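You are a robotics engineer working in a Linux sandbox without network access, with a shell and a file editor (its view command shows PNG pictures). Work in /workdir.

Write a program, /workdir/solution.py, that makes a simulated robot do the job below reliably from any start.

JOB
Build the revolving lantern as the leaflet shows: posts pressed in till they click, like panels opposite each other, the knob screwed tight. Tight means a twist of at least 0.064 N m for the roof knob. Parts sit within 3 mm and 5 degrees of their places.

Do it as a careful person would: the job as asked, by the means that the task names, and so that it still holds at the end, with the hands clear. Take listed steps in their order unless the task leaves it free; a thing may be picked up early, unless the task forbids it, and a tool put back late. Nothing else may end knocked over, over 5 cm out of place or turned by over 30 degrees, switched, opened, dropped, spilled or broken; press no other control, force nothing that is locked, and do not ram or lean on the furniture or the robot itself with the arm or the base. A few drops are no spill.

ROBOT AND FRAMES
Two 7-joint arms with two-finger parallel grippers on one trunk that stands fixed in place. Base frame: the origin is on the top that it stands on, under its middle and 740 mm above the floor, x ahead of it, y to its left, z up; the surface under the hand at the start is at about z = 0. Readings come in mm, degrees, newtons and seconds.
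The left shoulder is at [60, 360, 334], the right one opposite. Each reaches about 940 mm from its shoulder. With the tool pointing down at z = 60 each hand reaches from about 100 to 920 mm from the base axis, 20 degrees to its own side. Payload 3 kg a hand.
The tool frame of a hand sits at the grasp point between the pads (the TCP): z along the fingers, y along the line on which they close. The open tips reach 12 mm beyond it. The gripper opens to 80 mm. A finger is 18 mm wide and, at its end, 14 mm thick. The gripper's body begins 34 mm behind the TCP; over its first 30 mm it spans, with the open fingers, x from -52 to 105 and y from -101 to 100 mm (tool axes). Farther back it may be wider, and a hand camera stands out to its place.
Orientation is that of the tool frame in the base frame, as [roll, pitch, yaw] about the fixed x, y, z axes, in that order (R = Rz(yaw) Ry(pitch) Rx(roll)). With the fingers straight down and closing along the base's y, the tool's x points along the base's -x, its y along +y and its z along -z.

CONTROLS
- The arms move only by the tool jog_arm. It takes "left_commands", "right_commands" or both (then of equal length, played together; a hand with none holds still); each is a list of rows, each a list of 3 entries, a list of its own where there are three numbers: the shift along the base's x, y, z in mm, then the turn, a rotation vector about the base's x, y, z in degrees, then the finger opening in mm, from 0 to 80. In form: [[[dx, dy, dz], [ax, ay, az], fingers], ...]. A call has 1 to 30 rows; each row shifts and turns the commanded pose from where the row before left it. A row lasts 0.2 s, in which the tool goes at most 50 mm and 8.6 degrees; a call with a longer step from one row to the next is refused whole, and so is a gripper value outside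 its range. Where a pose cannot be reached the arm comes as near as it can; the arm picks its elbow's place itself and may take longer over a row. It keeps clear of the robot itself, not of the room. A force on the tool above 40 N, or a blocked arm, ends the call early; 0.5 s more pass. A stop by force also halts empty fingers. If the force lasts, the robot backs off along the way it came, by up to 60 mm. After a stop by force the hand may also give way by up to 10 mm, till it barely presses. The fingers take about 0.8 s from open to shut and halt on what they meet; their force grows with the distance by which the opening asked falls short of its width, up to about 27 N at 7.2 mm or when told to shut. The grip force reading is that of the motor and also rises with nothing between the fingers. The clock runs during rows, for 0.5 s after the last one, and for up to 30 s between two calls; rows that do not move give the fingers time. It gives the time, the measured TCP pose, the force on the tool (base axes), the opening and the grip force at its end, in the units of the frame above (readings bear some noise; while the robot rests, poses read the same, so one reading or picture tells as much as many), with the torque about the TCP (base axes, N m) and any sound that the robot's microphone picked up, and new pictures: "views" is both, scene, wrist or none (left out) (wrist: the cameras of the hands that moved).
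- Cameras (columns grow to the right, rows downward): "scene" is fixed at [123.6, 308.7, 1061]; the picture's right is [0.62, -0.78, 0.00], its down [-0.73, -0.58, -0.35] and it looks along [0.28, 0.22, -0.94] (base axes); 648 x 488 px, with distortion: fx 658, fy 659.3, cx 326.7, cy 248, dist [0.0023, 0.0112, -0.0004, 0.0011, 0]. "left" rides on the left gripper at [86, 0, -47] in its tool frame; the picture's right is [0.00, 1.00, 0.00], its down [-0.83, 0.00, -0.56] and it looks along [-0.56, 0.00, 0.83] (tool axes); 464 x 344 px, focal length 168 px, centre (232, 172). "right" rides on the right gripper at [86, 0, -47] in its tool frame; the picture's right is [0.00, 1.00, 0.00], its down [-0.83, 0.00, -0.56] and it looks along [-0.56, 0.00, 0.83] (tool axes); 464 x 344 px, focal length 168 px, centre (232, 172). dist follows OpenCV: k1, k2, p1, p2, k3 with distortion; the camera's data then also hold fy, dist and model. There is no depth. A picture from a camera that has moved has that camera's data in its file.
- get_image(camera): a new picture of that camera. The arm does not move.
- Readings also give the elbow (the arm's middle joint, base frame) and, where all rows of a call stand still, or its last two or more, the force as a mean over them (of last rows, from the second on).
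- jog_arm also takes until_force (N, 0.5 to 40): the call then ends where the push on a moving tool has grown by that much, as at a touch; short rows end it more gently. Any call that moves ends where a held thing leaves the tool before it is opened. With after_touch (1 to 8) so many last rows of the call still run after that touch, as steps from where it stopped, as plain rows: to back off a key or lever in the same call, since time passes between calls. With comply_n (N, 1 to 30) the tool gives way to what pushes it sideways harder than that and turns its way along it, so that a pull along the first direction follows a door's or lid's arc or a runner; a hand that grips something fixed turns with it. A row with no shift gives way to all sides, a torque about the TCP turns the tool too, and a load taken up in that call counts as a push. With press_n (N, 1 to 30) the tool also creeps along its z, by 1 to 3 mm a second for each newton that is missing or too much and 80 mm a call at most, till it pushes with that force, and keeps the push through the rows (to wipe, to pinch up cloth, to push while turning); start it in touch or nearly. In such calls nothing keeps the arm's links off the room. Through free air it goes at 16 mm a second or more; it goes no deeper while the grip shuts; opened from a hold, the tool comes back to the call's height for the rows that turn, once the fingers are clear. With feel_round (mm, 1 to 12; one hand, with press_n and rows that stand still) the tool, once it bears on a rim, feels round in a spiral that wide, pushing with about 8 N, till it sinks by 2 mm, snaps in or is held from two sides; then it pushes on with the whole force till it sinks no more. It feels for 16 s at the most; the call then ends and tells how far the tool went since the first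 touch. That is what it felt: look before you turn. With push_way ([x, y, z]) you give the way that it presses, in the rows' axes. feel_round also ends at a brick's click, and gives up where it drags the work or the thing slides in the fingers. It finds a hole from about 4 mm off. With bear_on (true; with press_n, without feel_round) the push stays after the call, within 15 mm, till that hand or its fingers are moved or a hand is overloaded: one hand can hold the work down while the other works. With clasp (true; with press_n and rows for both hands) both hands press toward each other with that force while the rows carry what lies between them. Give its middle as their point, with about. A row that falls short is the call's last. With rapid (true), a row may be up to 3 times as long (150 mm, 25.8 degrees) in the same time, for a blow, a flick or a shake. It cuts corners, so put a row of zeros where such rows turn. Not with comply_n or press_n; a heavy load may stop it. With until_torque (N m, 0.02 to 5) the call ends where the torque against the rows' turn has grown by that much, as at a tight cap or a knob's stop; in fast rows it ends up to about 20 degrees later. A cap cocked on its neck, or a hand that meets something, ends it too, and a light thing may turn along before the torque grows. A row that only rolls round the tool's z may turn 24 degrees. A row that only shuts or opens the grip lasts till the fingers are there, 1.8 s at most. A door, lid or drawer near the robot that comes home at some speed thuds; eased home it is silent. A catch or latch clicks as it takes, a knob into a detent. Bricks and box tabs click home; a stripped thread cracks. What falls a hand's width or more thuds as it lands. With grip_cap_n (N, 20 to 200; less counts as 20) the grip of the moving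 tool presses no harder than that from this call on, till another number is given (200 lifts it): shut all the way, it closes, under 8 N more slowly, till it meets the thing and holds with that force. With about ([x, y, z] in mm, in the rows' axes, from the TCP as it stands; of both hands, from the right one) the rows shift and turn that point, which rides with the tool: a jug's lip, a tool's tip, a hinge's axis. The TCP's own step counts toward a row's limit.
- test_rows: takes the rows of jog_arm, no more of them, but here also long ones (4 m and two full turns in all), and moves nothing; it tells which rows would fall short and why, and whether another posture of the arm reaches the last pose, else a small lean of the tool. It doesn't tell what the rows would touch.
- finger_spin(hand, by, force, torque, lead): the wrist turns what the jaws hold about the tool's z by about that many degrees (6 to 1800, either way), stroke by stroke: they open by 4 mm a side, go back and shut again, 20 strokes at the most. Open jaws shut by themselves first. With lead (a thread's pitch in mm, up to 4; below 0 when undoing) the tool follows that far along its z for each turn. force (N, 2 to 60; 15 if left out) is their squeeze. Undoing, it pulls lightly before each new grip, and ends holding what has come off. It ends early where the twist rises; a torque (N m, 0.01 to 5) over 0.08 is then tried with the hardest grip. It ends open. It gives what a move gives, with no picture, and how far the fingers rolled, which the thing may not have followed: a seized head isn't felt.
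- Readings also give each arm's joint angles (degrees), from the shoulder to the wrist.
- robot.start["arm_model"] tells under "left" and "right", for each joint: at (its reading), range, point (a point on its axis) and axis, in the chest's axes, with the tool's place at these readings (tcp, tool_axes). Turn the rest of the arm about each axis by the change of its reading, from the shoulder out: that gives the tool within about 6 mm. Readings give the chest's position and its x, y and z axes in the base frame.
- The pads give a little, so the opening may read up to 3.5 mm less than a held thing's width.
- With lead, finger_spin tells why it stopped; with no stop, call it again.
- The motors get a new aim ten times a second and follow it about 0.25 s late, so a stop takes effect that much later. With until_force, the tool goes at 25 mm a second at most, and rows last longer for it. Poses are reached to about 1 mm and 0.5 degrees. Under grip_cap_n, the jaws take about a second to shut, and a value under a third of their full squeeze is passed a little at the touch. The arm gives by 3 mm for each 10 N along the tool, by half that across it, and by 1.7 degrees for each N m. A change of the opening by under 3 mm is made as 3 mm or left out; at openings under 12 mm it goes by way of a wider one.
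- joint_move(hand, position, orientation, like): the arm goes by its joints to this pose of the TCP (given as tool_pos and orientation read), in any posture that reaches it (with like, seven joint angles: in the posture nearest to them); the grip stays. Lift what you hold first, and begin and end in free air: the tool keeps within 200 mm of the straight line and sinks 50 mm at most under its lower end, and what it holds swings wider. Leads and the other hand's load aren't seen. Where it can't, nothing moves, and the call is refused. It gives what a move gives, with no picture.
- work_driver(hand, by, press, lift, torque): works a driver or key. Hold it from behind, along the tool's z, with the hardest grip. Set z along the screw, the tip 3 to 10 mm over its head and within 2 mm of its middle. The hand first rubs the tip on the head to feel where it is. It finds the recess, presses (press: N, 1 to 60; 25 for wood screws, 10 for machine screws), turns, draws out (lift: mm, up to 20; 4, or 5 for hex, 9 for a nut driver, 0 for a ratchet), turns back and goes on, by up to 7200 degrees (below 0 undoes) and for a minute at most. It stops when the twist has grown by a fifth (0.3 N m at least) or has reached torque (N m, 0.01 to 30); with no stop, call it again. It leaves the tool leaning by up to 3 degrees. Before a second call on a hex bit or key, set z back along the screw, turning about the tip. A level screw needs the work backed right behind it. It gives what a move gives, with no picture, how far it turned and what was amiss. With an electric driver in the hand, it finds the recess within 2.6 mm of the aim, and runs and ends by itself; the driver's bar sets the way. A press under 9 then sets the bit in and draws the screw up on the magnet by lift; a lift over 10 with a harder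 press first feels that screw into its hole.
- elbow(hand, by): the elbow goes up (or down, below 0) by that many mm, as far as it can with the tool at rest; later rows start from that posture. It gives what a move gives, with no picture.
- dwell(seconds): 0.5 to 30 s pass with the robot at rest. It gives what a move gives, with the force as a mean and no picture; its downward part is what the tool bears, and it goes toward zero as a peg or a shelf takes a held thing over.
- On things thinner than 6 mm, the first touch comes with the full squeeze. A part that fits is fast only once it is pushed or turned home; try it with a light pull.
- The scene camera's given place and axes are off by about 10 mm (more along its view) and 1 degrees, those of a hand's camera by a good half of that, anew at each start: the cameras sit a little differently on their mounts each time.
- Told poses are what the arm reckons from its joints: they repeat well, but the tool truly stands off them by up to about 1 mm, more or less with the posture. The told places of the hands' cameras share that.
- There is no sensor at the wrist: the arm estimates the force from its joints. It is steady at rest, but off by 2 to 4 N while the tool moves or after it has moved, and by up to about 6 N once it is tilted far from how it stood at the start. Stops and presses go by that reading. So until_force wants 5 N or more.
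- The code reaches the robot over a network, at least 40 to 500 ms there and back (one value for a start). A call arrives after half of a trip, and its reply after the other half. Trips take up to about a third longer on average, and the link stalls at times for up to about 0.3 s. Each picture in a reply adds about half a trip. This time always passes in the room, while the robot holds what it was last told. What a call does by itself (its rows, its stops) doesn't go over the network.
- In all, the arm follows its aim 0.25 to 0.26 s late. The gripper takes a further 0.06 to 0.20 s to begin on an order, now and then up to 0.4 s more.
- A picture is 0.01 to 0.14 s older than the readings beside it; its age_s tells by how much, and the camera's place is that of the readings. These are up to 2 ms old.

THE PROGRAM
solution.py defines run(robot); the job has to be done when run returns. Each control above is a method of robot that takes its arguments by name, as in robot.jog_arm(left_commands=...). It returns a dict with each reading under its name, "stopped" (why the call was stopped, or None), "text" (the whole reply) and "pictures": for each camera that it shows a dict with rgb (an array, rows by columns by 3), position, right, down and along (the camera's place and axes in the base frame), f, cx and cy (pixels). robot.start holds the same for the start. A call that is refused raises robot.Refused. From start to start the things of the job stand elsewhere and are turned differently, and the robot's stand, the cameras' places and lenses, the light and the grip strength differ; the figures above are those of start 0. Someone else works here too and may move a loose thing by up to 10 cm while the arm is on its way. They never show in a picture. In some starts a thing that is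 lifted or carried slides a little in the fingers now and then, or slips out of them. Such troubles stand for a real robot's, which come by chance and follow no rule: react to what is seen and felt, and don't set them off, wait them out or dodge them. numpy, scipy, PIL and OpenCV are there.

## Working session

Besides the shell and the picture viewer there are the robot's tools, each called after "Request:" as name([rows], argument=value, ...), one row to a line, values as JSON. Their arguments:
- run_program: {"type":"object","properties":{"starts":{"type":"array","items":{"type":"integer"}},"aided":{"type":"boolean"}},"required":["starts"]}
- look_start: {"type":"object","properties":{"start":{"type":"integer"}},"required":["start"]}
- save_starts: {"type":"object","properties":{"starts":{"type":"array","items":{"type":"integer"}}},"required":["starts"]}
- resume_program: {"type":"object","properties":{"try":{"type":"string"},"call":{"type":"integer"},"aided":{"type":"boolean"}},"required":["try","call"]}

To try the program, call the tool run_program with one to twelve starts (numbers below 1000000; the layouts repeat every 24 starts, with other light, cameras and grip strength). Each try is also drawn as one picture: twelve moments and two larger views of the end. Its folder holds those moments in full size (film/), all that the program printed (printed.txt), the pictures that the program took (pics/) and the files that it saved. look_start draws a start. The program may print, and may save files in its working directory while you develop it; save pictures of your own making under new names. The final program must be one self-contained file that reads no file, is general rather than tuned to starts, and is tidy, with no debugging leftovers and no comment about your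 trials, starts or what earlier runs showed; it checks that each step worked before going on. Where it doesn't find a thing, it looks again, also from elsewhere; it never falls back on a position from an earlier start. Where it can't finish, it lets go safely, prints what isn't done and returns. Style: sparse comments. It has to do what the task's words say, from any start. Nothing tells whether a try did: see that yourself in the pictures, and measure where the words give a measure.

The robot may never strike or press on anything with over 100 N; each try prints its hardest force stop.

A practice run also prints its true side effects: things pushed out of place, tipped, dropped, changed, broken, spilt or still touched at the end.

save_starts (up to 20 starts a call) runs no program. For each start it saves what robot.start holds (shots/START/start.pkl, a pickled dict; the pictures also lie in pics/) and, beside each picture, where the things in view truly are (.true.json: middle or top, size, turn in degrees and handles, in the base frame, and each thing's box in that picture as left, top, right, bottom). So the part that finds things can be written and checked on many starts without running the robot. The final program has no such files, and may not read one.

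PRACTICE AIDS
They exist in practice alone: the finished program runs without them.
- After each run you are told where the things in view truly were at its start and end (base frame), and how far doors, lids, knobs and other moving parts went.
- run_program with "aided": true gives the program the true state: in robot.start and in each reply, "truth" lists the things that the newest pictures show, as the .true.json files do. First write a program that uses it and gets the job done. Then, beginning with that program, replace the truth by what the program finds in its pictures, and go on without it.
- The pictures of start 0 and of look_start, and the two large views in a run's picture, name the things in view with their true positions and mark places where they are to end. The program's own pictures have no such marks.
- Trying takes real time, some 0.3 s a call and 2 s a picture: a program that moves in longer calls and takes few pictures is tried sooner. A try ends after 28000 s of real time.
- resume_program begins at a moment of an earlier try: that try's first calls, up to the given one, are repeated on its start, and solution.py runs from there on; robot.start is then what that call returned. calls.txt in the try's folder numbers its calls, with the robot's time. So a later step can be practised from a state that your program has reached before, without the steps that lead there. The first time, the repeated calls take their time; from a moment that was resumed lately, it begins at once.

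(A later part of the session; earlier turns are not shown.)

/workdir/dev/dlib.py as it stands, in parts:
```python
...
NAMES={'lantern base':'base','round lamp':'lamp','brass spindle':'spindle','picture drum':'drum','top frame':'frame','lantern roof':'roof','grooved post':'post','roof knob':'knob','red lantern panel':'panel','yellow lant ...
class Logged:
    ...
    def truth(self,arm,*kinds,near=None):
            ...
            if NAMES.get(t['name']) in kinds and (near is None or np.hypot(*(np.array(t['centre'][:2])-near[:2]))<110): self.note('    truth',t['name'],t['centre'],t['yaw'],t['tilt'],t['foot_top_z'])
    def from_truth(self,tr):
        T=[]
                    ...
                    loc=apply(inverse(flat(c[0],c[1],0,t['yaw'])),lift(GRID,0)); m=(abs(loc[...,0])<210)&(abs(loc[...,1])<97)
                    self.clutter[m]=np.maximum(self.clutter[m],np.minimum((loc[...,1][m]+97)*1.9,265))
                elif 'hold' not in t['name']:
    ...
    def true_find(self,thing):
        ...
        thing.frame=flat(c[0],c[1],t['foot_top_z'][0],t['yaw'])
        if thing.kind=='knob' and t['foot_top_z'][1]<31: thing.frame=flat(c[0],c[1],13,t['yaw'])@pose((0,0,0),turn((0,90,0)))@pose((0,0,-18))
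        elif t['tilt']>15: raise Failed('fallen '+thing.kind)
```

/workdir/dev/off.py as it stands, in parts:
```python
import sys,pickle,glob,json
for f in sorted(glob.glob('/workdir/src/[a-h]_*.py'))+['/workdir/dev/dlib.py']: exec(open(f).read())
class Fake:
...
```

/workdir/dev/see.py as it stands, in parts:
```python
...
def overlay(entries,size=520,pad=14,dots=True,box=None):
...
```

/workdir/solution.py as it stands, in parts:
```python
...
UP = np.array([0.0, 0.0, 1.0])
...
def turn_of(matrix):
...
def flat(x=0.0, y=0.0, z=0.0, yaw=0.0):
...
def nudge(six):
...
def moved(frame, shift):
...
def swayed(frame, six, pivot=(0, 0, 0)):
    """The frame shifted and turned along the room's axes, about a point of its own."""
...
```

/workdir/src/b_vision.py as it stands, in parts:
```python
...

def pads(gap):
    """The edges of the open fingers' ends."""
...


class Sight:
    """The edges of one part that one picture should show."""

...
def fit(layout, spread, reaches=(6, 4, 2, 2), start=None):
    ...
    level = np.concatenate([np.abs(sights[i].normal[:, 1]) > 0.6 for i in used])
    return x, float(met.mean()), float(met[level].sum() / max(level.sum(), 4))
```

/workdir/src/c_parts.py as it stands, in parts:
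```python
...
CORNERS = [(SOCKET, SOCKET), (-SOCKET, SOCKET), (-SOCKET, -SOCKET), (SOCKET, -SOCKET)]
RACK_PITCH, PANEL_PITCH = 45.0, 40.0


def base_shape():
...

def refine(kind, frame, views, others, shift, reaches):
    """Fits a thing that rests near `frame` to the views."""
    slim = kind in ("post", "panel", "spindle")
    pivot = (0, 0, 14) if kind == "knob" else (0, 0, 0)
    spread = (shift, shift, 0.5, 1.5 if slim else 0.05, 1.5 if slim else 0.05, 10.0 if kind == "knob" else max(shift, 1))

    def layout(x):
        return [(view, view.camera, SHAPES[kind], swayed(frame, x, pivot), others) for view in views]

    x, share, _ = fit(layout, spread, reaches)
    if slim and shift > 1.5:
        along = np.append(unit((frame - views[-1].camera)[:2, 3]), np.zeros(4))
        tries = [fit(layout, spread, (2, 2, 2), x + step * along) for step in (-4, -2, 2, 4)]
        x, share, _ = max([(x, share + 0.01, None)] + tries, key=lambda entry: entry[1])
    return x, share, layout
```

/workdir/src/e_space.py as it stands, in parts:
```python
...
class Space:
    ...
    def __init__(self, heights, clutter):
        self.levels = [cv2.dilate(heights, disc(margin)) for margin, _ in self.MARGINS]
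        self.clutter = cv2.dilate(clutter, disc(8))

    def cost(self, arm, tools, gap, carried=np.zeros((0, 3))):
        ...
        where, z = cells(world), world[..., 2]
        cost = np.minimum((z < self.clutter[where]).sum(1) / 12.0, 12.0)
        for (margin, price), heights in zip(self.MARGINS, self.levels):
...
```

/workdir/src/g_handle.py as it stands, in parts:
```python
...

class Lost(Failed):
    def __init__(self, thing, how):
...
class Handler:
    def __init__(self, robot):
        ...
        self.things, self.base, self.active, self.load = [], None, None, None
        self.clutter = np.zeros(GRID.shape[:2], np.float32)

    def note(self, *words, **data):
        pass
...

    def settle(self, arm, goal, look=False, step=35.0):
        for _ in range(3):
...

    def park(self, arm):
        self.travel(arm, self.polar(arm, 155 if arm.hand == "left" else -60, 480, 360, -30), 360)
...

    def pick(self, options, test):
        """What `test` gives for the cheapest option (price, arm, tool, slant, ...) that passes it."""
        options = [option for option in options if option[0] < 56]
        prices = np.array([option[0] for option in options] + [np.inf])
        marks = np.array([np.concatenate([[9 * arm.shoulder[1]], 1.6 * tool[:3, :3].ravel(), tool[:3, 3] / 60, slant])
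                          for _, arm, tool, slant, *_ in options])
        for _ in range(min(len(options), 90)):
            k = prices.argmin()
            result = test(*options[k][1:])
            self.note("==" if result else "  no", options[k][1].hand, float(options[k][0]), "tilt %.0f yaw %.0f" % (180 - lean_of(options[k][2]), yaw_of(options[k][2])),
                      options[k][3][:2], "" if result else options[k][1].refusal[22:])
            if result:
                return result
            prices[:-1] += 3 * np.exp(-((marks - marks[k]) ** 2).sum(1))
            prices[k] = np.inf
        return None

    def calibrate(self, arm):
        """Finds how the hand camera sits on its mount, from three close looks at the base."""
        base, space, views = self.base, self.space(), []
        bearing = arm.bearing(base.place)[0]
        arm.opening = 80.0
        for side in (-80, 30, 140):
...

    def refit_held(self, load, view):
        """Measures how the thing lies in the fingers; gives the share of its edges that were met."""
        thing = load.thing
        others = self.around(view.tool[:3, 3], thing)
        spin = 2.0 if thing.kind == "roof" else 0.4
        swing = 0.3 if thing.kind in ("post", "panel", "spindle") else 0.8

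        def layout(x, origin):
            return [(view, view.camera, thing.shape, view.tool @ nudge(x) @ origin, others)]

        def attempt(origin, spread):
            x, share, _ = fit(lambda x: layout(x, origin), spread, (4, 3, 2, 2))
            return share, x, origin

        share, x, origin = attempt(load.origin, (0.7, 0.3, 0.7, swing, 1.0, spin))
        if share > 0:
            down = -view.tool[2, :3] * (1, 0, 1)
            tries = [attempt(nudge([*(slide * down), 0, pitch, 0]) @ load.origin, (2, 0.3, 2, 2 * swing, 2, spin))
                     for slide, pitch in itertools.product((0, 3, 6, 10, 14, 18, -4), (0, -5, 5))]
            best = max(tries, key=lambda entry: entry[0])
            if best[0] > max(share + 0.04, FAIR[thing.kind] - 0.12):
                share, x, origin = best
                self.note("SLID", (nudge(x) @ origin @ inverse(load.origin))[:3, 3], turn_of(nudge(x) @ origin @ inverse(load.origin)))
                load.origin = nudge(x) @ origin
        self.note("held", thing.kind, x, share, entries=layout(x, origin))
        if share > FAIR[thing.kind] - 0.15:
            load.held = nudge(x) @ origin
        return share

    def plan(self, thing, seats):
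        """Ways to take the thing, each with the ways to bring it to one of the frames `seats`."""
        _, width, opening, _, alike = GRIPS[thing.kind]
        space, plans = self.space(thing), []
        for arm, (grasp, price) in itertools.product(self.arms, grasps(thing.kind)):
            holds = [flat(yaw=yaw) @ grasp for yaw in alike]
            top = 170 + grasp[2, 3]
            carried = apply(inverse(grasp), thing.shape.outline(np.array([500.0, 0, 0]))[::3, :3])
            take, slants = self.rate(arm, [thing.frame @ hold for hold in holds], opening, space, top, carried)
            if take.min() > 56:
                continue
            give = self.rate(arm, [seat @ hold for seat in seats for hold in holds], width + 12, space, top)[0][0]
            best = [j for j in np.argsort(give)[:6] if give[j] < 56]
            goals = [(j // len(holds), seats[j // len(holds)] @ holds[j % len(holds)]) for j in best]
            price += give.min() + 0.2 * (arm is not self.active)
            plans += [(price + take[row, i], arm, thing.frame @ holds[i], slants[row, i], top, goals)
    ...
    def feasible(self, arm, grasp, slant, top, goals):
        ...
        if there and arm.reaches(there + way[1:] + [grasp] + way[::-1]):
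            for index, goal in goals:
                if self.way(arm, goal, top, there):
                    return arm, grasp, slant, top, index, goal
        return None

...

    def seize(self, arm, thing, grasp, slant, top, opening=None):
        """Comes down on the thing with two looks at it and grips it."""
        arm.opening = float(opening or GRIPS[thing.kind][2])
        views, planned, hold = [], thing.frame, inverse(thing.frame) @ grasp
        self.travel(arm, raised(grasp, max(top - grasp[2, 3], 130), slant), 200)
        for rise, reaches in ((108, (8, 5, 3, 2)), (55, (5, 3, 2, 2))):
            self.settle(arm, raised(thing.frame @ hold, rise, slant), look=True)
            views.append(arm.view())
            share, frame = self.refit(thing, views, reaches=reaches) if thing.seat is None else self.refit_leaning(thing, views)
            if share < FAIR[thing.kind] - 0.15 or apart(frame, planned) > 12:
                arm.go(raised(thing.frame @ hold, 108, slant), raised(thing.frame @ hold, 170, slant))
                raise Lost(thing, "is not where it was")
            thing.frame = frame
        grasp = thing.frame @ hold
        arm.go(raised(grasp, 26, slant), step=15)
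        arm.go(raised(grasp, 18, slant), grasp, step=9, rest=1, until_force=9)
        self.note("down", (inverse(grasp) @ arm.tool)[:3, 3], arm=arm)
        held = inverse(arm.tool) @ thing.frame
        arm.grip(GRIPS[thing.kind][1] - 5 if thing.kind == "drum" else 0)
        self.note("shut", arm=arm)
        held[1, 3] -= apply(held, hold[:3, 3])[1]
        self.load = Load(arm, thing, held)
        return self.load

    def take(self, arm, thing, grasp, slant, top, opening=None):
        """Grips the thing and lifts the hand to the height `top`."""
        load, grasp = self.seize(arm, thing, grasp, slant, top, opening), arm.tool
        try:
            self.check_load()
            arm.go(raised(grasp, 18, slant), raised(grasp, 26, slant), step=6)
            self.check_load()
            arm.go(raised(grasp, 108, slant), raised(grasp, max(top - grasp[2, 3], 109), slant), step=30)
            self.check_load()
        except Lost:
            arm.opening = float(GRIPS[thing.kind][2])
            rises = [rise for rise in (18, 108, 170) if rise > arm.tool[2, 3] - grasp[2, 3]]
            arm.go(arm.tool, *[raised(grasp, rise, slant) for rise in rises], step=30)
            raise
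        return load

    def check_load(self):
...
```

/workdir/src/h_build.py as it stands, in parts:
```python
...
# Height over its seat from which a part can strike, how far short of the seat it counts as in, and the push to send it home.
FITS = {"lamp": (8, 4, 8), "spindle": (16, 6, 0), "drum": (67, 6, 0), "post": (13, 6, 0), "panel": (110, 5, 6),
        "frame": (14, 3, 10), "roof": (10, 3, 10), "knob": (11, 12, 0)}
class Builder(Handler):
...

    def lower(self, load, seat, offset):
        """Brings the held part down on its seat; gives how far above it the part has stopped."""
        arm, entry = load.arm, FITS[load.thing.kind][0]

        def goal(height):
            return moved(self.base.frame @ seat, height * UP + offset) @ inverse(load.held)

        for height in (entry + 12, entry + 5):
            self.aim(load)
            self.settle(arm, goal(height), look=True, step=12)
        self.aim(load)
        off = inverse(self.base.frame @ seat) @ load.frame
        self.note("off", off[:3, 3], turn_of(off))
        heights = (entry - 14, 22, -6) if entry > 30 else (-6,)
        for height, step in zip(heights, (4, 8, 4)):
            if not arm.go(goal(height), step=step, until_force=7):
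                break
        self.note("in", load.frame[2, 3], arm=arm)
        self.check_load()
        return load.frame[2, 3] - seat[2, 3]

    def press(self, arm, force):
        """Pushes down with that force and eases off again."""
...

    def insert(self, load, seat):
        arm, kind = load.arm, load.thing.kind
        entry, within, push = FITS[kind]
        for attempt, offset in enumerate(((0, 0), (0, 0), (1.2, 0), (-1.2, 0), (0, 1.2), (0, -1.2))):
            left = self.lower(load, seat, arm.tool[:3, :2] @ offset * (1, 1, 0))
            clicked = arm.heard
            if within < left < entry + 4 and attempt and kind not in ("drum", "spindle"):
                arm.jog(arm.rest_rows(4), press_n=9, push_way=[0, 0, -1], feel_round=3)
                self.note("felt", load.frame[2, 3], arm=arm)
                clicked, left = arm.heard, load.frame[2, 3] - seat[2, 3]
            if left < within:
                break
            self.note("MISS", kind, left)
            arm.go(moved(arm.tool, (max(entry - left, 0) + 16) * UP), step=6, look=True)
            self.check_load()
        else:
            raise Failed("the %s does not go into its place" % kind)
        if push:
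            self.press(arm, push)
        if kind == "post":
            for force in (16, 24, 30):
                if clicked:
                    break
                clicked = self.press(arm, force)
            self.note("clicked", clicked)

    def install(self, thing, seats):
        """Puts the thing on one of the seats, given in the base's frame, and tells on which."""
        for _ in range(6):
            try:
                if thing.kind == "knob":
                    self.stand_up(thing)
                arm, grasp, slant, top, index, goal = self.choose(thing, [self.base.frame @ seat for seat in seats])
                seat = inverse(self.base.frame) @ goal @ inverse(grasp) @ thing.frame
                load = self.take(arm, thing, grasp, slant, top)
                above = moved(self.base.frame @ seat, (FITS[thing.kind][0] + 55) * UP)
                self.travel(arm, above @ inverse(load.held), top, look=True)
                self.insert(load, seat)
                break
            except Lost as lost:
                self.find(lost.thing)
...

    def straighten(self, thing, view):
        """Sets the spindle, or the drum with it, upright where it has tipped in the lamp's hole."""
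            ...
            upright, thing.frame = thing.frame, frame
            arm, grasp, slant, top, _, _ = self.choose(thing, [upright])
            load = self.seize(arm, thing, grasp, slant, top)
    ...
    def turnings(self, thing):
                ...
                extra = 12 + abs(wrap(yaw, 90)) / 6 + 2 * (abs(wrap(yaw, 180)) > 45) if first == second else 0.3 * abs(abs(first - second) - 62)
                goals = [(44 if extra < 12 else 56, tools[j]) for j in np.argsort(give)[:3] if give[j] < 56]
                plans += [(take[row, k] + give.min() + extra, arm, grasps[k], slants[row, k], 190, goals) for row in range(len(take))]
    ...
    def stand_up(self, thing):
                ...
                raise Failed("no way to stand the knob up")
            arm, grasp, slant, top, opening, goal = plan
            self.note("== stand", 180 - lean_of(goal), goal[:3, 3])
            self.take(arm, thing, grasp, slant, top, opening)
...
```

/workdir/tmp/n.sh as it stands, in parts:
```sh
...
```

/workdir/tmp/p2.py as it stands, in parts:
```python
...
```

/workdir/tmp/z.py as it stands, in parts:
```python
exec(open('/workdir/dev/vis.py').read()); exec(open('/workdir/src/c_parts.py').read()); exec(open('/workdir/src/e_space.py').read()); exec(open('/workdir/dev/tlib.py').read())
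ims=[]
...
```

View /workdir/tmp/a.png

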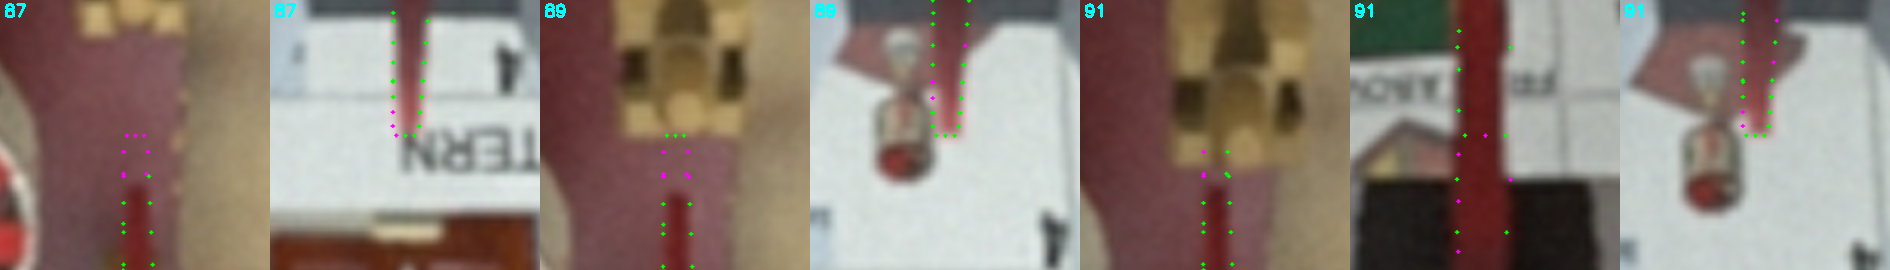

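```bash
cd /workdir; python3 - <<'E'
p='src/b_vision.py'; s=open(p).read()
s=s.replace('''    return x, float(met.mean()), float(met[level].sum() / max(level.sum(), 4))''','''    source = np.concatenate([np.full(len(sights[i].points), id(sights[i].view)) for i in used])
    shares = [met[source == key].mean() for key in set(source) if (source == key).mean() > 0.08]
    return x, float(min(np.mean(shares), min(shares) + 0.1)), float(met[level].sum() / max(level.sum(), 4))''')
a=s.index('def pads(gap)'); b=s.index('class Sight')
s=s[:a]+s[b:]
open(p,'w').write(s)

p='src/c_parts.py'; s=open(p).read()
a=s.index('def refine(')
s=s[:a]+'''def refine(kind, frame, views, others, shift, reaches):
    """Fits a thing that rests near `frame` to the views."""
    slim = kind in SLIM
    pivot = (0, 0, 14) if kind == "knob" else (0, 0, 0)
    spread = (shift, shift, 0.5, 2.0 if slim else 0.05, 2.0 if slim else 0.05, 10.0 if kind == "knob" else max(shift, 1))

    def layout(x):
        return [(view, view.camera, SHAPES[kind], swayed(frame, x, pivot), others) for view in views]

    x, share, level = fit(layout, spread, reaches)
    if slim and shift > 1.5:
        along = unit((frame - views[-1].camera)[:2, 3])
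        starts = [x + np.append(step * along, np.zeros(4)) for step in (-5, -2.5, 2.5, 5)]
        if kind == "panel":
            starts += [np.append(np.zeros(3), frame[:3, :3] @ (lean, 0, yaw)) for lean in (-5, 0, 5) for yaw in (-4, 0, 4)]
        tries = [fit(layout, spread, (3, 2, 2), start) for start in starts]
        x, share, _ = max([(x, share, level + 0.08)] + tries, key=lambda entry: entry[1] + entry[2])
    return x, share, layout


def panel_ends(view, held):
    """For a held panel, which is seen edge on: its lower near and upper far corner, and how well the picture
    supports each row as the place of either."""
    corners = np.array([(49, 0, 0), (49, 0, 108), (-49, 0, 108)]) * (np.sign(held[0, 0]), 1, 1)
    foot, knee, tail = view.project(apply(view.tool @ held, corners))
    steps, supports = np.arange(-32, 24, 0.5), []
    for end in (foot, tail):
        way = unit(end - knee)
        line = end + steps[:, None] * way + np.array([-4.5, -0.7, 0, 0.7, 4.5])[:, None, None] * way[::-1] * (1, -1)
        colours = np.log(view.sample(line) + 12)
        change = colours - np.median(colours[2, :12], axis=0)
        unlike = np.linalg.norm(change - 0.6 * change.mean(2, keepdims=True), axis=2)
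        middle, beside = unlike[1:4].min(0), unlike[[0, 4]].mean(0)
        support = 0.5 * np.cumsum(np.clip((0.62 * beside - middle) / (0.2 * beside + 0.02), -1, 1))
        order = np.argsort(line[2, :, 1])
        supports.append((line[2, order, 1], support[order]))
    return corners[[0, 2]], supports
'''
s=s.replace('''RACK_PITCH, PANEL_PITCH = 45.0, 40.0
''','''RACK_PITCH, PANEL_PITCH = 45.0, 40.0
SLIM = ("post", "panel", "spindle")
''')
open(p,'w').write(s)

p='src/g_handle.py'; s=open(p).read()
s=s.replace('''class Lost(Failed):''','''class Blocked(Failed):
    pass


class Lost(Failed):''')
s=s.replace('''        self.clutter = np.zeros(GRID.shape[:2], np.float32)
''','''        self.clutter = np.zeros(GRID.shape[:2], np.float32)
        self.shunned = []
''')
a=s.index('    def settle(self'); b=s.index('    def park(self')
s=s[:a]+'''    def settle(self, arm, goal, look=False, **options):
        for _ in range(3):
            arm.go(goal, step=35, rest=1, look=look, **options)
            self.check_load()
            if apart(arm.tool, goal) < 3 and not arm.reading["stopped"]:
                return
            if arm.reading["stopped"]:
                break
        self.note("short", arm=arm)
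        raise Blocked("the %s hand could not get to %s" % (arm.hand, goal[:3, 3].round()))

'''+s[b:]
a=s.index('    def pick(self'); b=s.index('    def calibrate(self')
s=s[:a]+'''    def pick(self, options, test):
        """What `test` gives for the cheapest option (price, arm, tool, slant, ...) that passes it."""
        def mark(arm, tool, slant):
            return np.concatenate([[arm.shoulder[1]], 1.6 * tool[:3, :3].ravel(), tool[:3, 3] / 60, slant])

        options = [option for option in options if option[0] < 56]
        marks = np.reshape([mark(*option[1:4]) for option in options], (-1, 16))
        prices = np.array([option[0] for option in options])
        for entry in self.shunned:
            prices += 15 * np.exp(-0.5 * ((marks - mark(*entry)) ** 2).sum(1))
        for _ in range(min(len(options), 90)):
            k = prices.argmin()
            result = test(*options[k][1:])
            self.note("==" if result else "  no", options[k][1].hand, float(options[k][0]), "tilt %.0f yaw %.0f" % (180 - lean_of(options[k][2]), yaw_of(options[k][2])),
                      options[k][3][:2], "" if result else options[k][1].refusal[22:])
            if result:
                return result
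            prices += 3 * np.exp(-((marks - marks[k]) ** 2).sum(1))
            prices[k] = np.inf
        return None

'''+s[b:]
a=s.index('    def refit_held(self'); b=s.index('    def plan(self')
s=s[:a]+'''    def refit_held(self, load, view):
        """Measures how the thing lies in the fingers, where it may have slid."""
        thing, panel = load.thing, load.thing.kind == "panel"
        others = self.around(view.tool[:3, 3], thing)
        spin = 2.0 if thing.kind == "roof" else 0.4
        swing = 0.3 if thing.kind in SLIM else 0.8
        down = -view.tool[2, :3] * (1, 0, 1)

        def attempt(slide, pitch, give):
            origin = nudge([*(slide * down), 0, pitch, 0]) @ load.origin
            spread = (0.2, 0.3, give, swing, 0.2, spin) if panel else (0.7 * give, 0.3, 0.7 * give, swing, give, spin)
            x, share, level = fit(lambda x: [(view, view.camera, thing.shape, view.tool @ nudge(x) @ origin, others)],
                                  spread, (4, 3, 2, 2))
            held = nudge(x) @ origin
            if panel:
                level = 0.012 * support(held, 1) + share
            return share + level, share, held

        def support(held, end):
            return np.interp(view.project(apply(view.tool @ held, ends[end]))[1], *supports[end])

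        if panel:
            ends, supports = panel_ends(view, load.origin)
        worth, share, held = attempt(0, 0, 1)
        best = max((attempt(slide, pitch, 2) for slide in (0, 3, 6, 10, 14, 18, -4) for pitch in ((0,) if panel else (0, -5, 5))),
                   key=lambda entry: entry[0])
        self.note("held", thing.kind, share, worth, best[0], entries=[(view, view.camera, thing.shape, view.tool @ held, others)])
        if best[0] > worth + 0.17 and best[1] > FAIR[thing.kind] - 0.12:
            _, share, held = best
            self.note("SLID", (held @ inverse(load.origin))[:3, 3], turn_of(held @ inverse(load.origin)))
            load.origin = held
        if panel:
            pitch = max(np.arange(-9, 9, 0.2), key=lambda p: support(nudge([0, 0, 0, 0, p, 0]) @ held, 0) - 0.5 * abs(p))
            held = nudge([0, 0, 0, 0, np.sign(pitch) * max(abs(pitch) - 0.3, 0), 0]) @ held
            self.note("  pitch", pitch)
        if share > FAIR[thing.kind] - 0.15:
            load.held = held
        self.check(load)

'''+s[b:]
s=s.replace('''            best = [j for j in np.argsort(give)[:6] if give[j] < 56]
            goals = [(j // len(holds), seats[j // len(holds)] @ holds[j % len(holds)]) for j in best]
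''','''            goals = [seats[j // len(holds)] @ holds[j % len(holds)] for j in np.argsort(give)[:6] if give[j] < 56]
''')
s=s.replace('''            for index, goal in goals:
                if self.way(arm, goal, top, there):
                    return arm, grasp, slant, top, index, goal
''','''            for goal in goals:
                if self.way(arm, goal, top, there):
                    return arm, grasp, slant, top, goal
''')
a=s.index('    def seize(self'); b=s.index('    def take(self')
s=s[:a]+'''    def seize(self, arm, thing, grasp, slant, top, opening=None):
        """Comes down on the thing with some looks at it and grips it."""
        arm.opening = float(opening or GRIPS[thing.kind][2])
        views, planned, hold = [], thing.frame, inverse(thing.frame) @ grasp
        above = raised(grasp, max(top - grasp[2, 3], 130), slant)
        for side in (70, -70) * (thing.kind in SLIM):
            aside = moved(above, side * above[:3, 1])
            if not views and arm.strain([aside])[0] < 10 and self.way(arm, aside, 200):
                self.travel(arm, aside, 200, look=True)
                views.append(arm.view())
        self.travel(arm, above, 200)
        try:
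            for rise, reaches in ((108, (8, 5, 3, 2)), (55, (5, 3, 2, 2))):
                self.settle(arm, raised(thing.frame @ hold, rise, slant), look=True, **({"until_force": 12} if rise < 100 else {}))
                views.append(arm.view())
                share, frame = self.refit(thing, views, reaches=reaches) if thing.seat is None else self.refit_leaning(thing, views)
                if share < FAIR[thing.kind] - 0.15 or apart(frame, planned) > 12:
                    raise Lost(thing, "is not where it was")
                thing.frame = frame
            grasp = thing.frame @ hold
            arm.go(raised(grasp, 18, slant), grasp, step=9, rest=1, until_force=9)
            self.note("down", (inverse(grasp) @ arm.tool)[:3, 3], arm=arm)
            if apart(arm.tool, grasp) > 4.5:
                raise Blocked("the %s hand was stopped over the %s" % (arm.hand, thing.kind))
        except Failed as trouble:
            if isinstance(trouble, Blocked):
                self.shunned.append((arm, grasp, slant))
            self.withdraw(arm, thing.frame @ hold, slant)
            raise Lost(thing, "could not be reached: %s" % trouble)
        held = inverse(arm.tool) @ thing.frame
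        arm.grip(GRIPS[thing.kind][1] - 5 if thing.kind == "drum" else 0)
        self.note("shut", arm=arm)
        held[1, 3] -= apply(held, hold[:3, 3])[1]
        self.load = Load(arm, thing, held)
        return self.load

    def withdraw(self, arm, grasp, slant):
        rises = [rise for rise in (18, 108, 170) if rise > arm.tool[2, 3] - grasp[2, 3]]
        arm.go(arm.tool, *[raised(grasp, rise, slant) for rise in rises], step=30)

'''+s[b:]
s=s.replace('''            rises = [rise for rise in (18, 108, 170) if rise > arm.tool[2, 3] - grasp[2, 3]]
            arm.go(arm.tool, *[raised(grasp, rise, slant) for rise in rises], step=30)
            raise
''','''            self.withdraw(arm, grasp, slant)
            raise
''')
open(p,'w').write(s)

p='src/h_build.py'; s=open(p).read()
a=s.index('    def lower(self'); b=s.index('    def press(self')
s=s[:a]+'''    def lower(self, load, seat, offset):
        """Brings the held part down on its seat; gives how far above it the part has stopped."""
        arm, entry = load.arm, FITS[load.thing.kind][0]

        def goal(height):
            return moved(self.base.frame @ seat, height * UP + offset) @ inverse(load.held)

        self.aim(load)
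        for look, height in enumerate((entry + 14, entry + 6, entry + 8, entry + 8, entry + 8)):
            aimed = goal(height) @ load.held
            self.settle(arm, goal(height), look=True, until_force=10)
            self.aim(load)
            off = inverse(moved(self.base.frame @ seat, height * UP + offset)) @ load.frame
            self.note("off", off[:3, 3], turn_of(off))
            if look and np.linalg.norm(off[:2, 3]) < 1.8 and np.linalg.norm(turn_of(off)) < 1.5:
                break
        arm.go(goal(entry + 3), goal(-6), step=5, until_force=7)
        self.note("in", load.frame[2, 3], arm=arm)
        self.check_load()
        return load.frame[2, 3] - seat[2, 3]

'''+s[b:]
s=s.replace("            aimed = goal(height) @ load.held\n","")
a=s.index('    def insert(self'); b=s.index('    def straighten(self')
s=s[:a]+'''    def insert(self, load, seat):
        arm, kind = load.arm, load.thing.kind
        entry, within, push = FITS[kind]
        for attempt, offset in enumerate(((0, 0), (0, 0), (2, 0), (-2, 0), (0, 1.5), (0, -1.5), (4, 0), (-4, 0))):
            offset = unit(arm.tool[:3, :2].T * (1, 1, 0)).T @ offset
            if kind == "drum" and attempt:
                offset = offset / 2 + self.spindle_tip(arm) - apply(self.base.frame @ seat, (0, 0, 66)) * (1, 1, 0)
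            left = self.lower(load, seat, offset)
            clicked = arm.heard
            if left < within:
                break
            self.note("MISS", kind, left)
            arm.go(moved(arm.tool, (max(entry - left, 0) + 18) * UP), step=6, look=True)
            self.check_load()
        else:
            raise Failed("the %s does not go into its place" % kind)
        if push:
            self.press(arm, push)
        if kind == "post":
            for force in (16, 24, 30):
                if clicked:
                    break
                clicked = self.press(arm, force)
            self.note("clicked", clicked)

    def spindle_tip(self, arm):
        """Moves the drum out of the camera's way to see where the spindle points."""
        start = arm.tool
        arm.go(moved(start, -55 * start[:3, 0] * (1, 1, 0)), step=20, rest=1, look=True)
        self.check_load()
        frame = self.refit_leaning(self.fitted("spindle")[0], [arm.view()])[1]
        arm.go(start, step=20, rest=1, look=True)
        return apply(frame, (0, 0, 104)) * (1, 1, 0)

    def deliver(self, load, seats, top):
        """Carries the held part to the best of the seats and puts it in; gives the seat's number and the part's frame there."""
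        arm, kind = load.arm, load.thing.kind
        turned = [(index, seat @ flat(yaw=yaw)) for index, seat in enumerate(seats) for yaw in GRIPS[kind][4]]

        def test(arm, tool, slant, index, seat):
            return self.way(arm, moved(tool, -4 * UP), top) and (tool, index, seat)

        for _ in range(4):
            tools = [self.base.frame @ seat @ inverse(load.held) for _, seat in turned]
            prices = self.rate(arm, tools, load.gap + 14, self.space(load.thing), top)[0][0]
            choice = self.pick([(price, arm, tool, np.zeros(3), *entry) for price, tool, entry in zip(prices, tools, turned)], test)
            if not choice:
                break
            tool, index, seat = choice
            try:
                self.travel(arm, moved(tool, (FITS[kind][0] + 55) * UP), top, look=True)
                self.insert(load, seat)
                return index, seat
            except Blocked:
                self.shunned.append((arm, tool, np.zeros(3)))
                arm.go(moved(arm.tool, max(top - arm.tool[2, 3], 20) * UP), step=20)
        raise Failed("no way to bring the %s to its place" % kind)

    def install(self, thing, seats):
        """Puts the thing on one of the seats, given in the base's frame, and tells on which."""
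        for _ in range(8):
            try:
                if thing.kind == "knob":
                    self.stand_up(thing)
                arm, grasp, slant, top, _ = self.choose(thing, [self.base.frame @ seat for seat in seats])
                load = self.take(arm, thing, grasp, slant, top)
                index, seat = self.deliver(load, seats, top)
                break
            except Lost as lost:
                self.note("Lost:", lost)
                self.find(lost.thing)
        else:
            raise Failed("the %s kept getting away" % thing.kind)
        if thing.kind == "knob":
            return self.screw(load, seat)
        if thing.kind == "post" and not self.fitted("post"):
            self.make_room(load)
        self.release()
        self.truth(arm, thing.kind, "base", near=self.base.place)
        thing.seat = seat
        self.place_lantern(self.base.frame)
        view = arm.view()
        self.place_lantern(self.refit_lantern([view])[1])
        if thing.kind in ("spindle", "drum"):
            self.straighten(thing, view)
            return index
        share, frame = self.refit(thing, [view], 1.0)
        off = inverse(thing.frame) @ frame
        self.note("seat", thing.kind, share, off[:3, 3], turn_of(off))
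        if thing.kind in ("lamp", "roof"):
            thing.seat = inverse(self.base.frame) @ frame
            self.place_lantern(self.base.frame)
        return index

'''+s[b:]
s=s.replace("arm, grasp, slant, top, _, _ = self.choose(thing, [upright])","arm, grasp, slant, top, _ = self.choose(thing, [upright])")
s=s.replace('"panel": (110, 5, 6)','"panel": (110, 18, 6)')
s=s.replace('''                goals = [(44 if extra < 12 else 56, tools[j]) for j in np.argsort(give)[:3] if give[j] < 56]''','''                goals = [tools[j] for j in np.argsort(give)[:3] if give[j] < 56]''')
s=s.replace('''            arm, grasp, slant, top, opening, goal = plan
''','''            arm, grasp, slant, top, goal = plan
            opening = 44 + 12 * abs(grasp[:3, 1] @ thing.frame[:3, 2])
''')
open(p,'w').write(s)

p='dev/dlib.py'; s=open(p).read()
s=s.replace("if thing.kind=='knob' and t['foot_top_z'][1]<31:","if thing.kind=='knob' and t['tilt']>60:")
s=s.replace("    def from_truth(self,tr):",'''    def check(self,load):
        h={'lamp':12,'spindle':52,'drum':29,'post':68.5,'panel':54,'frame':5.5,'roof':36,'knob':18}[load.thing.kind]; c=apply(load.frame,(0,0,h))
        for t in load.arm.reading.get('truth',[]):
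            if NAMES.get(t['name'])==load.thing.kind and np.linalg.norm(c-t['centre'])<30: self.note('    err',load.thing.kind,((t['centre']-c)@load.arm.tool[:3,:3]).round(1),'tilt',t['tilt'],'%.1f'%lean_of(load.frame))
    def from_truth(self,tr):''')
s=s.replace("self.clutter[m]=np.maximum(self.clutter[m],np.minimum((loc[...,1][m]+97)*1.9,265))","self.clutter[m]=np.maximum(self.clutter[m],np.minimum((loc[...,1][m]+97)*1.9,265))")
open(p,'w').write(s)

p='src/e_space.py'; s=open(p).read()
s=s.replace('''        self.clutter = cv2.dilate(clutter, disc(8))''','''        self.clutter = [cv2.dilate(clutter, disc(margin)) for margin in (0, 16)]''')
s=s.replace('''        cost = np.minimum((z < self.clutter[where]).sum(1) / 12.0, 12.0)''','''        cost = sum(np.minimum((z < heights[where]).sum(1) / 4.0, 1.0) * price for heights, price in zip(self.clutter, (20, 4)))''')
open(p,'w').write(s)
E
cat src/[a-h]_*.py dev/dlib.py dev/e9.py > solution.py; python3 -c "import ast;ast.parse(open('solution.py').read())"; python3 tmp/p2.py 8
```

```text
8 lamp n14/14 l10/18s l13/25 l15/18s l16/25s (1s) | spindle n119/137 l7/0 l8/0 l9/0s l9/12 l9/0s (2s)
```

Request:
run_program(starts=[14,22,3], aided=true)

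```text
start 14: the program ran to its end; ended at 811 s after 535 calls; force stops 0; side effects: none; picture: runs/018_start14/film.png
truly, at the start (base frame, mm): lantern base middle [216.0, 210.0, 11.0], turned -136.0 degrees; red lantern panel middle [415.0, 691.0, 59.0], turned -102.0 degrees; yellow lantern panel middle [493.0, 673.0, 59.0], turned -102.0 degrees; red lantern panel middle [454.0, 682.0, 59.0], turned -102.0 degrees; yellow lantern panel middle [532.0, 665.0, 59.0], turned -102.0 degrees; round lamp middle [156.0, 655.0, 12.0], turned 98.0 degrees; brass spindle middle [171.0, 573.0, 56.0], turned -89.0 degrees; picture drum middle [429.0, 146.0, 29.0], turned -67.0 degrees; top frame middle [268.0, 440.0, 6.0], turned 169.0 degrees; lantern roof middle [440.0, 380.0, 36.0], turned -178.0 degrees; grooved post middle [351.0, 576.0, 75.0], turned -89.0 degrees; grooved post middle [306.0, 575.0, 75.0], turned -89.0 degrees; grooved post middle [261.0, 574.0, 75.0], turned -89.0 degrees; grooved post middle [216.0, 574.0, 75.0], turned -89.0 degrees; roof knob middle [490.0, 513.0, 13.0], turned -102.0 degrees; feed guide middle [421.0, -45.0, 46.0], turned -90.0 degrees
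truly, at the end (base frame, mm): lantern base middle [405.0, 178.0, 11.0], turned -136.0 degrees; red lantern panel middle [367.0, 217.0, 76.0], turned -136.0 degrees; yellow lantern panel middle [443.0, 216.0, 76.0], turned -46.0 degrees; top frame middle [405.0, 178.0, 138.0], turned -136.0 degrees; lantern roof middle [404.0, 178.0, 172.0], turned -136.0 degrees; grooved post middle [481.0, 178.0, 78.0], turned -135.0 degrees; grooved post middle [405.0, 255.0, 78.0], turned -136.0 degrees; grooved post middle [328.0, 179.0, 78.0], turned 135.0 degrees; roof knob middle [406.0, 415.0, 12.0], turned -149.0 degrees; lantern leaflet middle [641.0, 323.0, 133.0], turned -91.0 degrees; post holder middle [261.0, 574.0, 10.0], turned 91.0 degrees; panel holder middle [471.0, 678.0, 11.0], turned -102.0 degrees; juice strainer middle [390.0, 50.0, 13.0], turned -90.0 degrees; bronze bush middle [305.0, 50.0, 11.0], turned -90.0 degrees; bronze bush middle [235.0, 50.0, 11.0], turned -90.0 degrees; steel gear middle [340.0, -505.0, 9.0], turned -81.0 degrees

start 22: the program ran to its end; ended at 123 s after 102 calls; force stops 0; side effects: lt lamp is still touched; picture: runs/018_start22/film.png
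truly, at the start (base frame, mm): lantern base middle [199.0, -163.0, 11.0], turned -6.0 degrees; red lantern panel middle [445.0, 248.0, 59.0], turned -77.0 degrees; yellow lantern panel middle [523.0, 266.0, 59.0], turned -77.0 degrees; red lantern panel middle [484.0, 257.0, 59.0], turned -77.0 degrees; yellow lantern panel middle [562.0, 274.0, 59.0], turned -77.0 degrees; round lamp middle [294.0, 300.0, 12.0], turned -159.0 degrees; brass spindle middle [162.0, 234.0, 56.0], turned -93.0 degrees; picture drum middle [481.0, -171.0, 29.0], turned 165.0 degrees; top frame middle [179.0, 65.0, 6.0], turned -37.0 degrees; lantern roof middle [430.0, 28.0, 36.0], turned -91.0 degrees; grooved post middle [342.0, 225.0, 75.0], turned -93.0 degrees; grooved post middle [297.0, 228.0, 75.0], turned -93.0 degrees; grooved post middle [252.0, 230.0, 75.0], turned -93.0 degrees; grooved post middle [207.0, 232.0, 75.0], turned -93.0 degrees; roof knob middle [226.0, 323.0, 13.0], turned -6.0 degrees; lantern leaflet middle [644.0, -36.0, 133.0], turned -93.0 degrees
truly, at the end (base frame, mm): lantern base middle [199.0, -163.0, 11.0], turned -6.0 degrees; red lantern panel middle [445.0, 248.0, 59.0], turned -77.0 degrees; yellow lantern panel middle [523.0, 266.0, 59.0], turned -77.0 degrees; red lantern panel middle [484.0, 257.0, 59.0], turned -77.0 degrees; yellow lantern panel middle [562.0, 274.0, 59.0], turned -77.0 degrees; round lamp middle [198.0, -164.0, 180.0], turned -165.0 degrees; brass spindle middle [162.0, 234.0, 56.0], turned -93.0 degrees; picture drum middle [481.0, -171.0, 29.0], turned 165.0 degrees; top frame middle [179.0, 65.0, 6.0], turned -37.0 degrees; lantern roof middle [430.0, 28.0, 36.0], turned -91.0 degrees; grooved post middle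 [342.0, 225.0, 75.0], turned -93.0 degrees; grooved post middle [297.0, 228.0, 75.0], turned -93.0 degrees; grooved post middle [252.0, 230.0, 75.0], turned -93.0 degrees; grooved post middle [207.0, 232.0, 75.0], turned -93.0 degrees; roof knob middle [226.0, 323.0, 13.0], turned -6.0 degrees; bronze bush middle [235.0, -300.0, 11.0], turned -90.0 degrees

start 3: the program ran to its end; ended at 831 s after 541 calls; force stops 0; side effects: none; picture: runs/018_start3/film.png
truly, at the start (base frame, mm): lantern base middle [241.0, -12.0, 11.0], turned -99.0 degrees; red lantern panel middle [375.0, 475.0, 59.0], turned -82.0 degrees; yellow lantern panel middle [454.0, 486.0, 59.0], turned -82.0 degrees; red lantern panel middle [415.0, 480.0, 59.0], turned -82.0 degrees; yellow lantern panel middle [494.0, 492.0, 59.0], turned -82.0 degrees; round lamp middle [162.0, 435.0, 12.0], turned -45.0 degrees; brass spindle middle [238.0, 353.0, 56.0], turned -89.0 degrees; picture drum middle [413.0, 24.0, 29.0], turned 158.0 degrees; top frame middle [210.0, 216.0, 6.0], turned 0.0 degrees; lantern roof middle [386.0, 194.0, 36.0], turned 174.0 degrees; grooved post middle [418.0, 357.0, 75.0], turned -89.0 degrees; grooved post middle [373.0, 356.0, 75.0], turned -89.0 degrees; grooved post middle [328.0, 355.0, 75.0], turned -89.0 degrees; grooved post middle [283.0, 354.0, 75.0], turned -89.0 degrees; roof knob middle [319.0, 421.0, 13.0], turned -117.0 degrees; lantern leaflet middle [629.0, 195.0, 133.0], turned -94.0 degrees
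truly, at the end (base frame, mm): lantern base middle [241.0, -12.0, 11.0], turned -99.0 degrees; yellow lantern panel middle [233.0, -66.0, 76.0], turned 171.0 degrees; red lantern panel middle [189.0, -4.0, 76.0], turned -99.0 degrees; yellow lantern panel middle [249.0, 41.0, 76.0], turned -9.0 degrees; top frame middle [242.0, -11.0, 138.0], turned 81.0 degrees; lantern roof middle [242.0, -12.0, 172.0], turned -9.0 degrees; grooved post middle [286.0, -74.0, 78.0], turned -99.0 degrees; grooved post middle [303.0, 33.0, 78.0], turned -9.0 degrees; grooved post middle [196.0, 49.0, 78.0], turned -99.0 degrees; grooved post middle [180.0, -58.0, 78.0], turned 171.0 degrees; roof knob middle [347.0, 190.0, 12.0], turned 58.0 degrees; post holder middle [328.0, 356.0, 10.0], turned 91.0 degrees; lantern leaflet middle [629.0, 195.0, 133.0], turned -94.0 degrees; panel holder middle [431.0, 483.0, 11.0], turned -82.0 degrees; steel gear middle [340.0, -705.0, 9.0], turned -81.0 degrees; steel gear middle [245.0, -705.0, 9.0], turned -90.0 degrees
```

```bash
cd /workdir; tmp/n.sh 018_start22 "==|  no|short|EXC|Fail" 230 | tail -22;  tmp/n.sh 018_start14 "." 160 | sed -n '/seat roof/,$p' | grep -v refit | head -30; for r in 14 3; do tmp/n.sh 018_start$r "MISS|LOST|Lost|SLID|JOINT|pitch" 100 | tr '\n' ';'; echo; done
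```

```text
== right 3.80 tilt 12 yaw 61 [0. 0.] 
== right 1.97 tilt 12 yaw 55 [0. 0.] 
short r t117 [ 199. -162. 84.] F[ 0.9 -0.9 1.7] gap 35.0/37 right hand out of reach, approached as far as the arm can: row 1 (row 1: the arm would meet the robot's body; short by 26.0 mm and 1.0 degrees)
 no right 3.79 tilt 10 yaw -5 [0. 0.] short: row 5 (row 5: the arm would meet the robot's body; short by 159.0 mm and 0.0 degrees; another posture of the arm reaches the last pose)
 no right 3.38 tilt 10 yaw 5 [0. 0.] short: row 5 (row 5: the arm would meet the robot's body; short by 147.0 mm and 0.0 degrees; another posture of the arm reaches the last pose)
 no right 3.05 tilt 10 yaw 15 [0. 0.] short: row 5 (row 5: the arm would meet the robot's body; short by 134.0 mm and 0.0 degrees; another posture of the arm reaches the last pose)
 no right 2.80 tilt 10 yaw 25 [0. 0.] short: row 5 (row 5: the arm would meet the robot's body; short by 122.0 mm and 0.0 degrees; another posture of the arm reaches the last pose)
 no right 4.87 tilt 10 yaw 75 [0. 0.] short: row 5 (row 5: the arm would meet the robot's body; short by 99.0 mm and 0.0 degrees; another posture of the arm reaches the last pose)
 no right 2.62 tilt 10 yaw 35 [0. 0.] short: row 5 (row 5: the arm would meet the robot's body; short by 110.0 mm and 0.0 degrees; another posture of the arm reaches the last pose)
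 no right 3.07 tilt 10 yaw 65 [0. 0.] short: row 5 (row 5: the arm would meet the robot's body; short by 94.0 mm and 0.0 degrees; another posture of the arm reaches the last pose)
 no right 2.52 tilt 10 yaw 45 [0. 0.] short: row 5 (row 5: the arm would meet the robot's body; short by 102.0 mm and 0.0 degrees; another posture of the arm reaches the last pose)
 no right 2.48 tilt 10 yaw 55 [0. 0.] short: row 5 (row 5: the arm would meet the robot's body; short by 95.0 mm and 0.0 degrees; another posture of the arm reaches the last pose)
EXC ll(self.loose("lamp")[0], [flat(z=14)])
 raise Failed("no way to bring the %s to its place" % kind)
<run_path>.Failed: no way to bring the lamp to its place
seat roof 0.92 [ 0.09 -0.41 0.07] [-0.01 0.01 -0.11]
== left 14.00 tilt 0 yaw 168 [0. 0.] 
== stand 0.00 [408. 416. 13.5]
down [ 0.47 0.17 -0.31] l t724 [489.2 513.8 13.7] F[ 0.6 1.5 -0.4] gap 56.4/0 
shut l t725 [489.5 513.8 13.5] F[ 0.8 1. -0.1] gap 35.7/23 
set l t733 [407.8 416.1 13.4] F[0.3 0.3 0.4] gap 35.7/24 
FOUND knob [406.0, 415.0, 12.0] -149.00 97 [-5.0, 29.0] was [408.21 433.1 13.06]
== left 12.00 tilt 0 yaw 31 [0. 0.] 
== stand 0.00 [408. 416. 13.5]
Lost: the knob could not be reached: the knob is not where it was
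FOUND knob [406.0, 415.0, 12.0] -149.00 97 [-5.0, 29.0] was [421.43 424.27 13. ]
== left 12.00 tilt 0 yaw 31 [0. 0.] 
== stand 0.00 [408. 416. 13.5]
Lost: the knob could not be reached: the knob is not where it was
FOUND knob [406.0, 415.0, 12.0] -149.00 97 [-5.0, 29.0] was [421.43 424.27 13. ]
== left 12.00 tilt 0 yaw 31 [0. 0.] 
== stand 0.00 [408. 416. 13.5]
Lost: the knob could not be reached: the knob is not where it was
FOUND knob [406.0, 415.0, 12.0] -149.00 97 [-5.0, 29.0] was [421.43 424.27 13. ]
== left 12.00 tilt 0 yaw 31 [0. 0.] 
== stand 0.00 [408. 416. 13.5]
Lost: the knob could not be reached: the knob is not where it was
FOUND knob [406.0, 415.0, 12.0] -149.00 97 [-5.0, 29.0] was [421.43 424.27 13. ]
== left 12.00 tilt 0 yaw 31 [0. 0.] 
== stand 0.00 [408. 416. 13.5]
Lost: the knob could not be reached: the knob is not where it was
FOUND knob [406.0, 415.0, 12.0] -149.00 97 [-5.0, 29.0] was [421.43 424.27 13. ]
== left 12.00 tilt 0 yaw 31 [0. 0.] 
== stand 0.00 [408. 416. 13.5]
Lost: the knob could not be reached: the knob is not where it was
 pitch -0.60; pitch -0.60; pitch -2.60; pitch -1.40; pitch -0.00; pitch 0.60; pitch -0.00; pitch -0.40; pitch -0.60; pitch -0.40; pitch -0.60; pitch -0.60; pitch -0.40;Lost: the knob could not be reached: the knob is not where it was;Lost: the knob could not be reached: the knob is not where it was;Lost: the knob could not be reached: the knob is not where it was;Lost: the knob could not be reached: the knob is not where it was;Lost: the knob could not be reached: the knob is not where it was;Lost: the knob could not be reached: the knob is not where it was;Lost: the knob could not be reached: the knob is not where it was;Lost: the knob could not be reached: the knob is not where it was;
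 pitch -0.00; pitch -0.00; pitch -0.20; pitch -0.00; pitch 0.20; pitch -0.00; pitch -0.00; pitch -0.00; pitch -0.00; pitch -0.60; pitch -0.80; pitch -0.60;Lost: the knob could not be reached: the knob is not where it was;Lost: the knob could not be reached: the knob is not where it was;Lost: the knob could not be reached: the knob is not where it was;Lost: the knob could not be reached: the knob is not where it was;Lost: the knob could not be reached: the knob is not where it was;Lost: the knob could not be reached: the knob is not where it was;Lost: the knob could not be reached: the knob is not where it was;Lost: the knob could not be reached: the knob is not where it was;
```

```bash
cd /workdir; cat > tmp/e.sh <<'E'
#!/bin/bash
# mean abs in-hand error by kind
cat $(for r in "$@"; do ls runs/$r*/notes.txt; done) | grep " err " | tr -d '[]' | awk '{k=$2; n[k]++; for(i=3;i<=5;i++){s[k,i]+=$i; a=$i<0?-$i:$i; if(a>m[k,i])m[k,i]=a}} END{for(k in n) printf "%s n%d mean %.1f %.1f %.1f max %.1f %.1f %.1f\n",k,n[k],s[k,3]/n[k],s[k,4]/n[k],s[k,5]/n[k],m[k,3],m[k,4],m[k,5]}'
E
chmod +x tmp/e.sh; tmp/e.sh 018
```

```text
spindle n6 mean 0.6 0.1 -0.1 max 0.9 0.5 0.7
drum n6 mean -0.0 0.2 0.4 max 0.3 0.4 0.7
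panel n25 mean 0.5 -0.0 -0.1 max 2.0 0.9 0.7
frame n6 mean 0.4 0.0 -0.2 max 1.2 0.6 0.8
roof n6 mean 0.0 0.2 0.2 max 0.5 0.4 0.6
lamp n7 mean -1.0 -0.2 1.2 max 1.7 0.7 2.3
post n24 mean 0.3 0.1 -0.1 max 1.3 0.7 0.7
```

```bash
cd /workdir; python3 - <<'E'
import cv2,numpy as np,glob
a=[cv2.imread(f)[:,54:586] for f in sorted(glob.glob('/workdir/runs/018_start22/film/*'))]
import sys; sys.path.insert(0,'/workdir/dev')
from see import *
L=load('018_start14'); e=L[-1]; b=overlay(e,400,pad=24)
cv2.imwrite('/workdir/tmp/a.png',np.hstack([a[-3],a[-2],a[-1],b]))
E
tail -30 runs/018_start22/calls.txt | tr '\n' ';'
```

```text
73 116.4 s jog_arm;74 117.2 s jog_arm;75 119.1 s jog_arm;76 119.4 s test_rows;77 119.5 s test_rows;78 119.6 s test_rows;79 119.7 s test_rows;80 119.8 s test_rows;81 120.0 s test_rows;82 120.1 s test_rows;83 120.2 s test_rows;84 120.3 s test_rows;85 120.4 s test_rows;86 120.5 s test_rows;87 120.7 s test_rows;88 120.8 s test_rows;89 120.9 s test_rows;90 121.0 s test_rows;91 121.2 s test_rows;92 121.3 s test_rows;93 121.4 s test_rows;94 121.5 s test_rows;95 121.6 s test_rows;96 121.8 s test_rows;97 121.9 s test_rows;98 122.0 s test_rows;99 122.1 s test_rows;100 122.2 s test_rows;101 122.4 s test_rows;102 122.5 s test_rows;
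```

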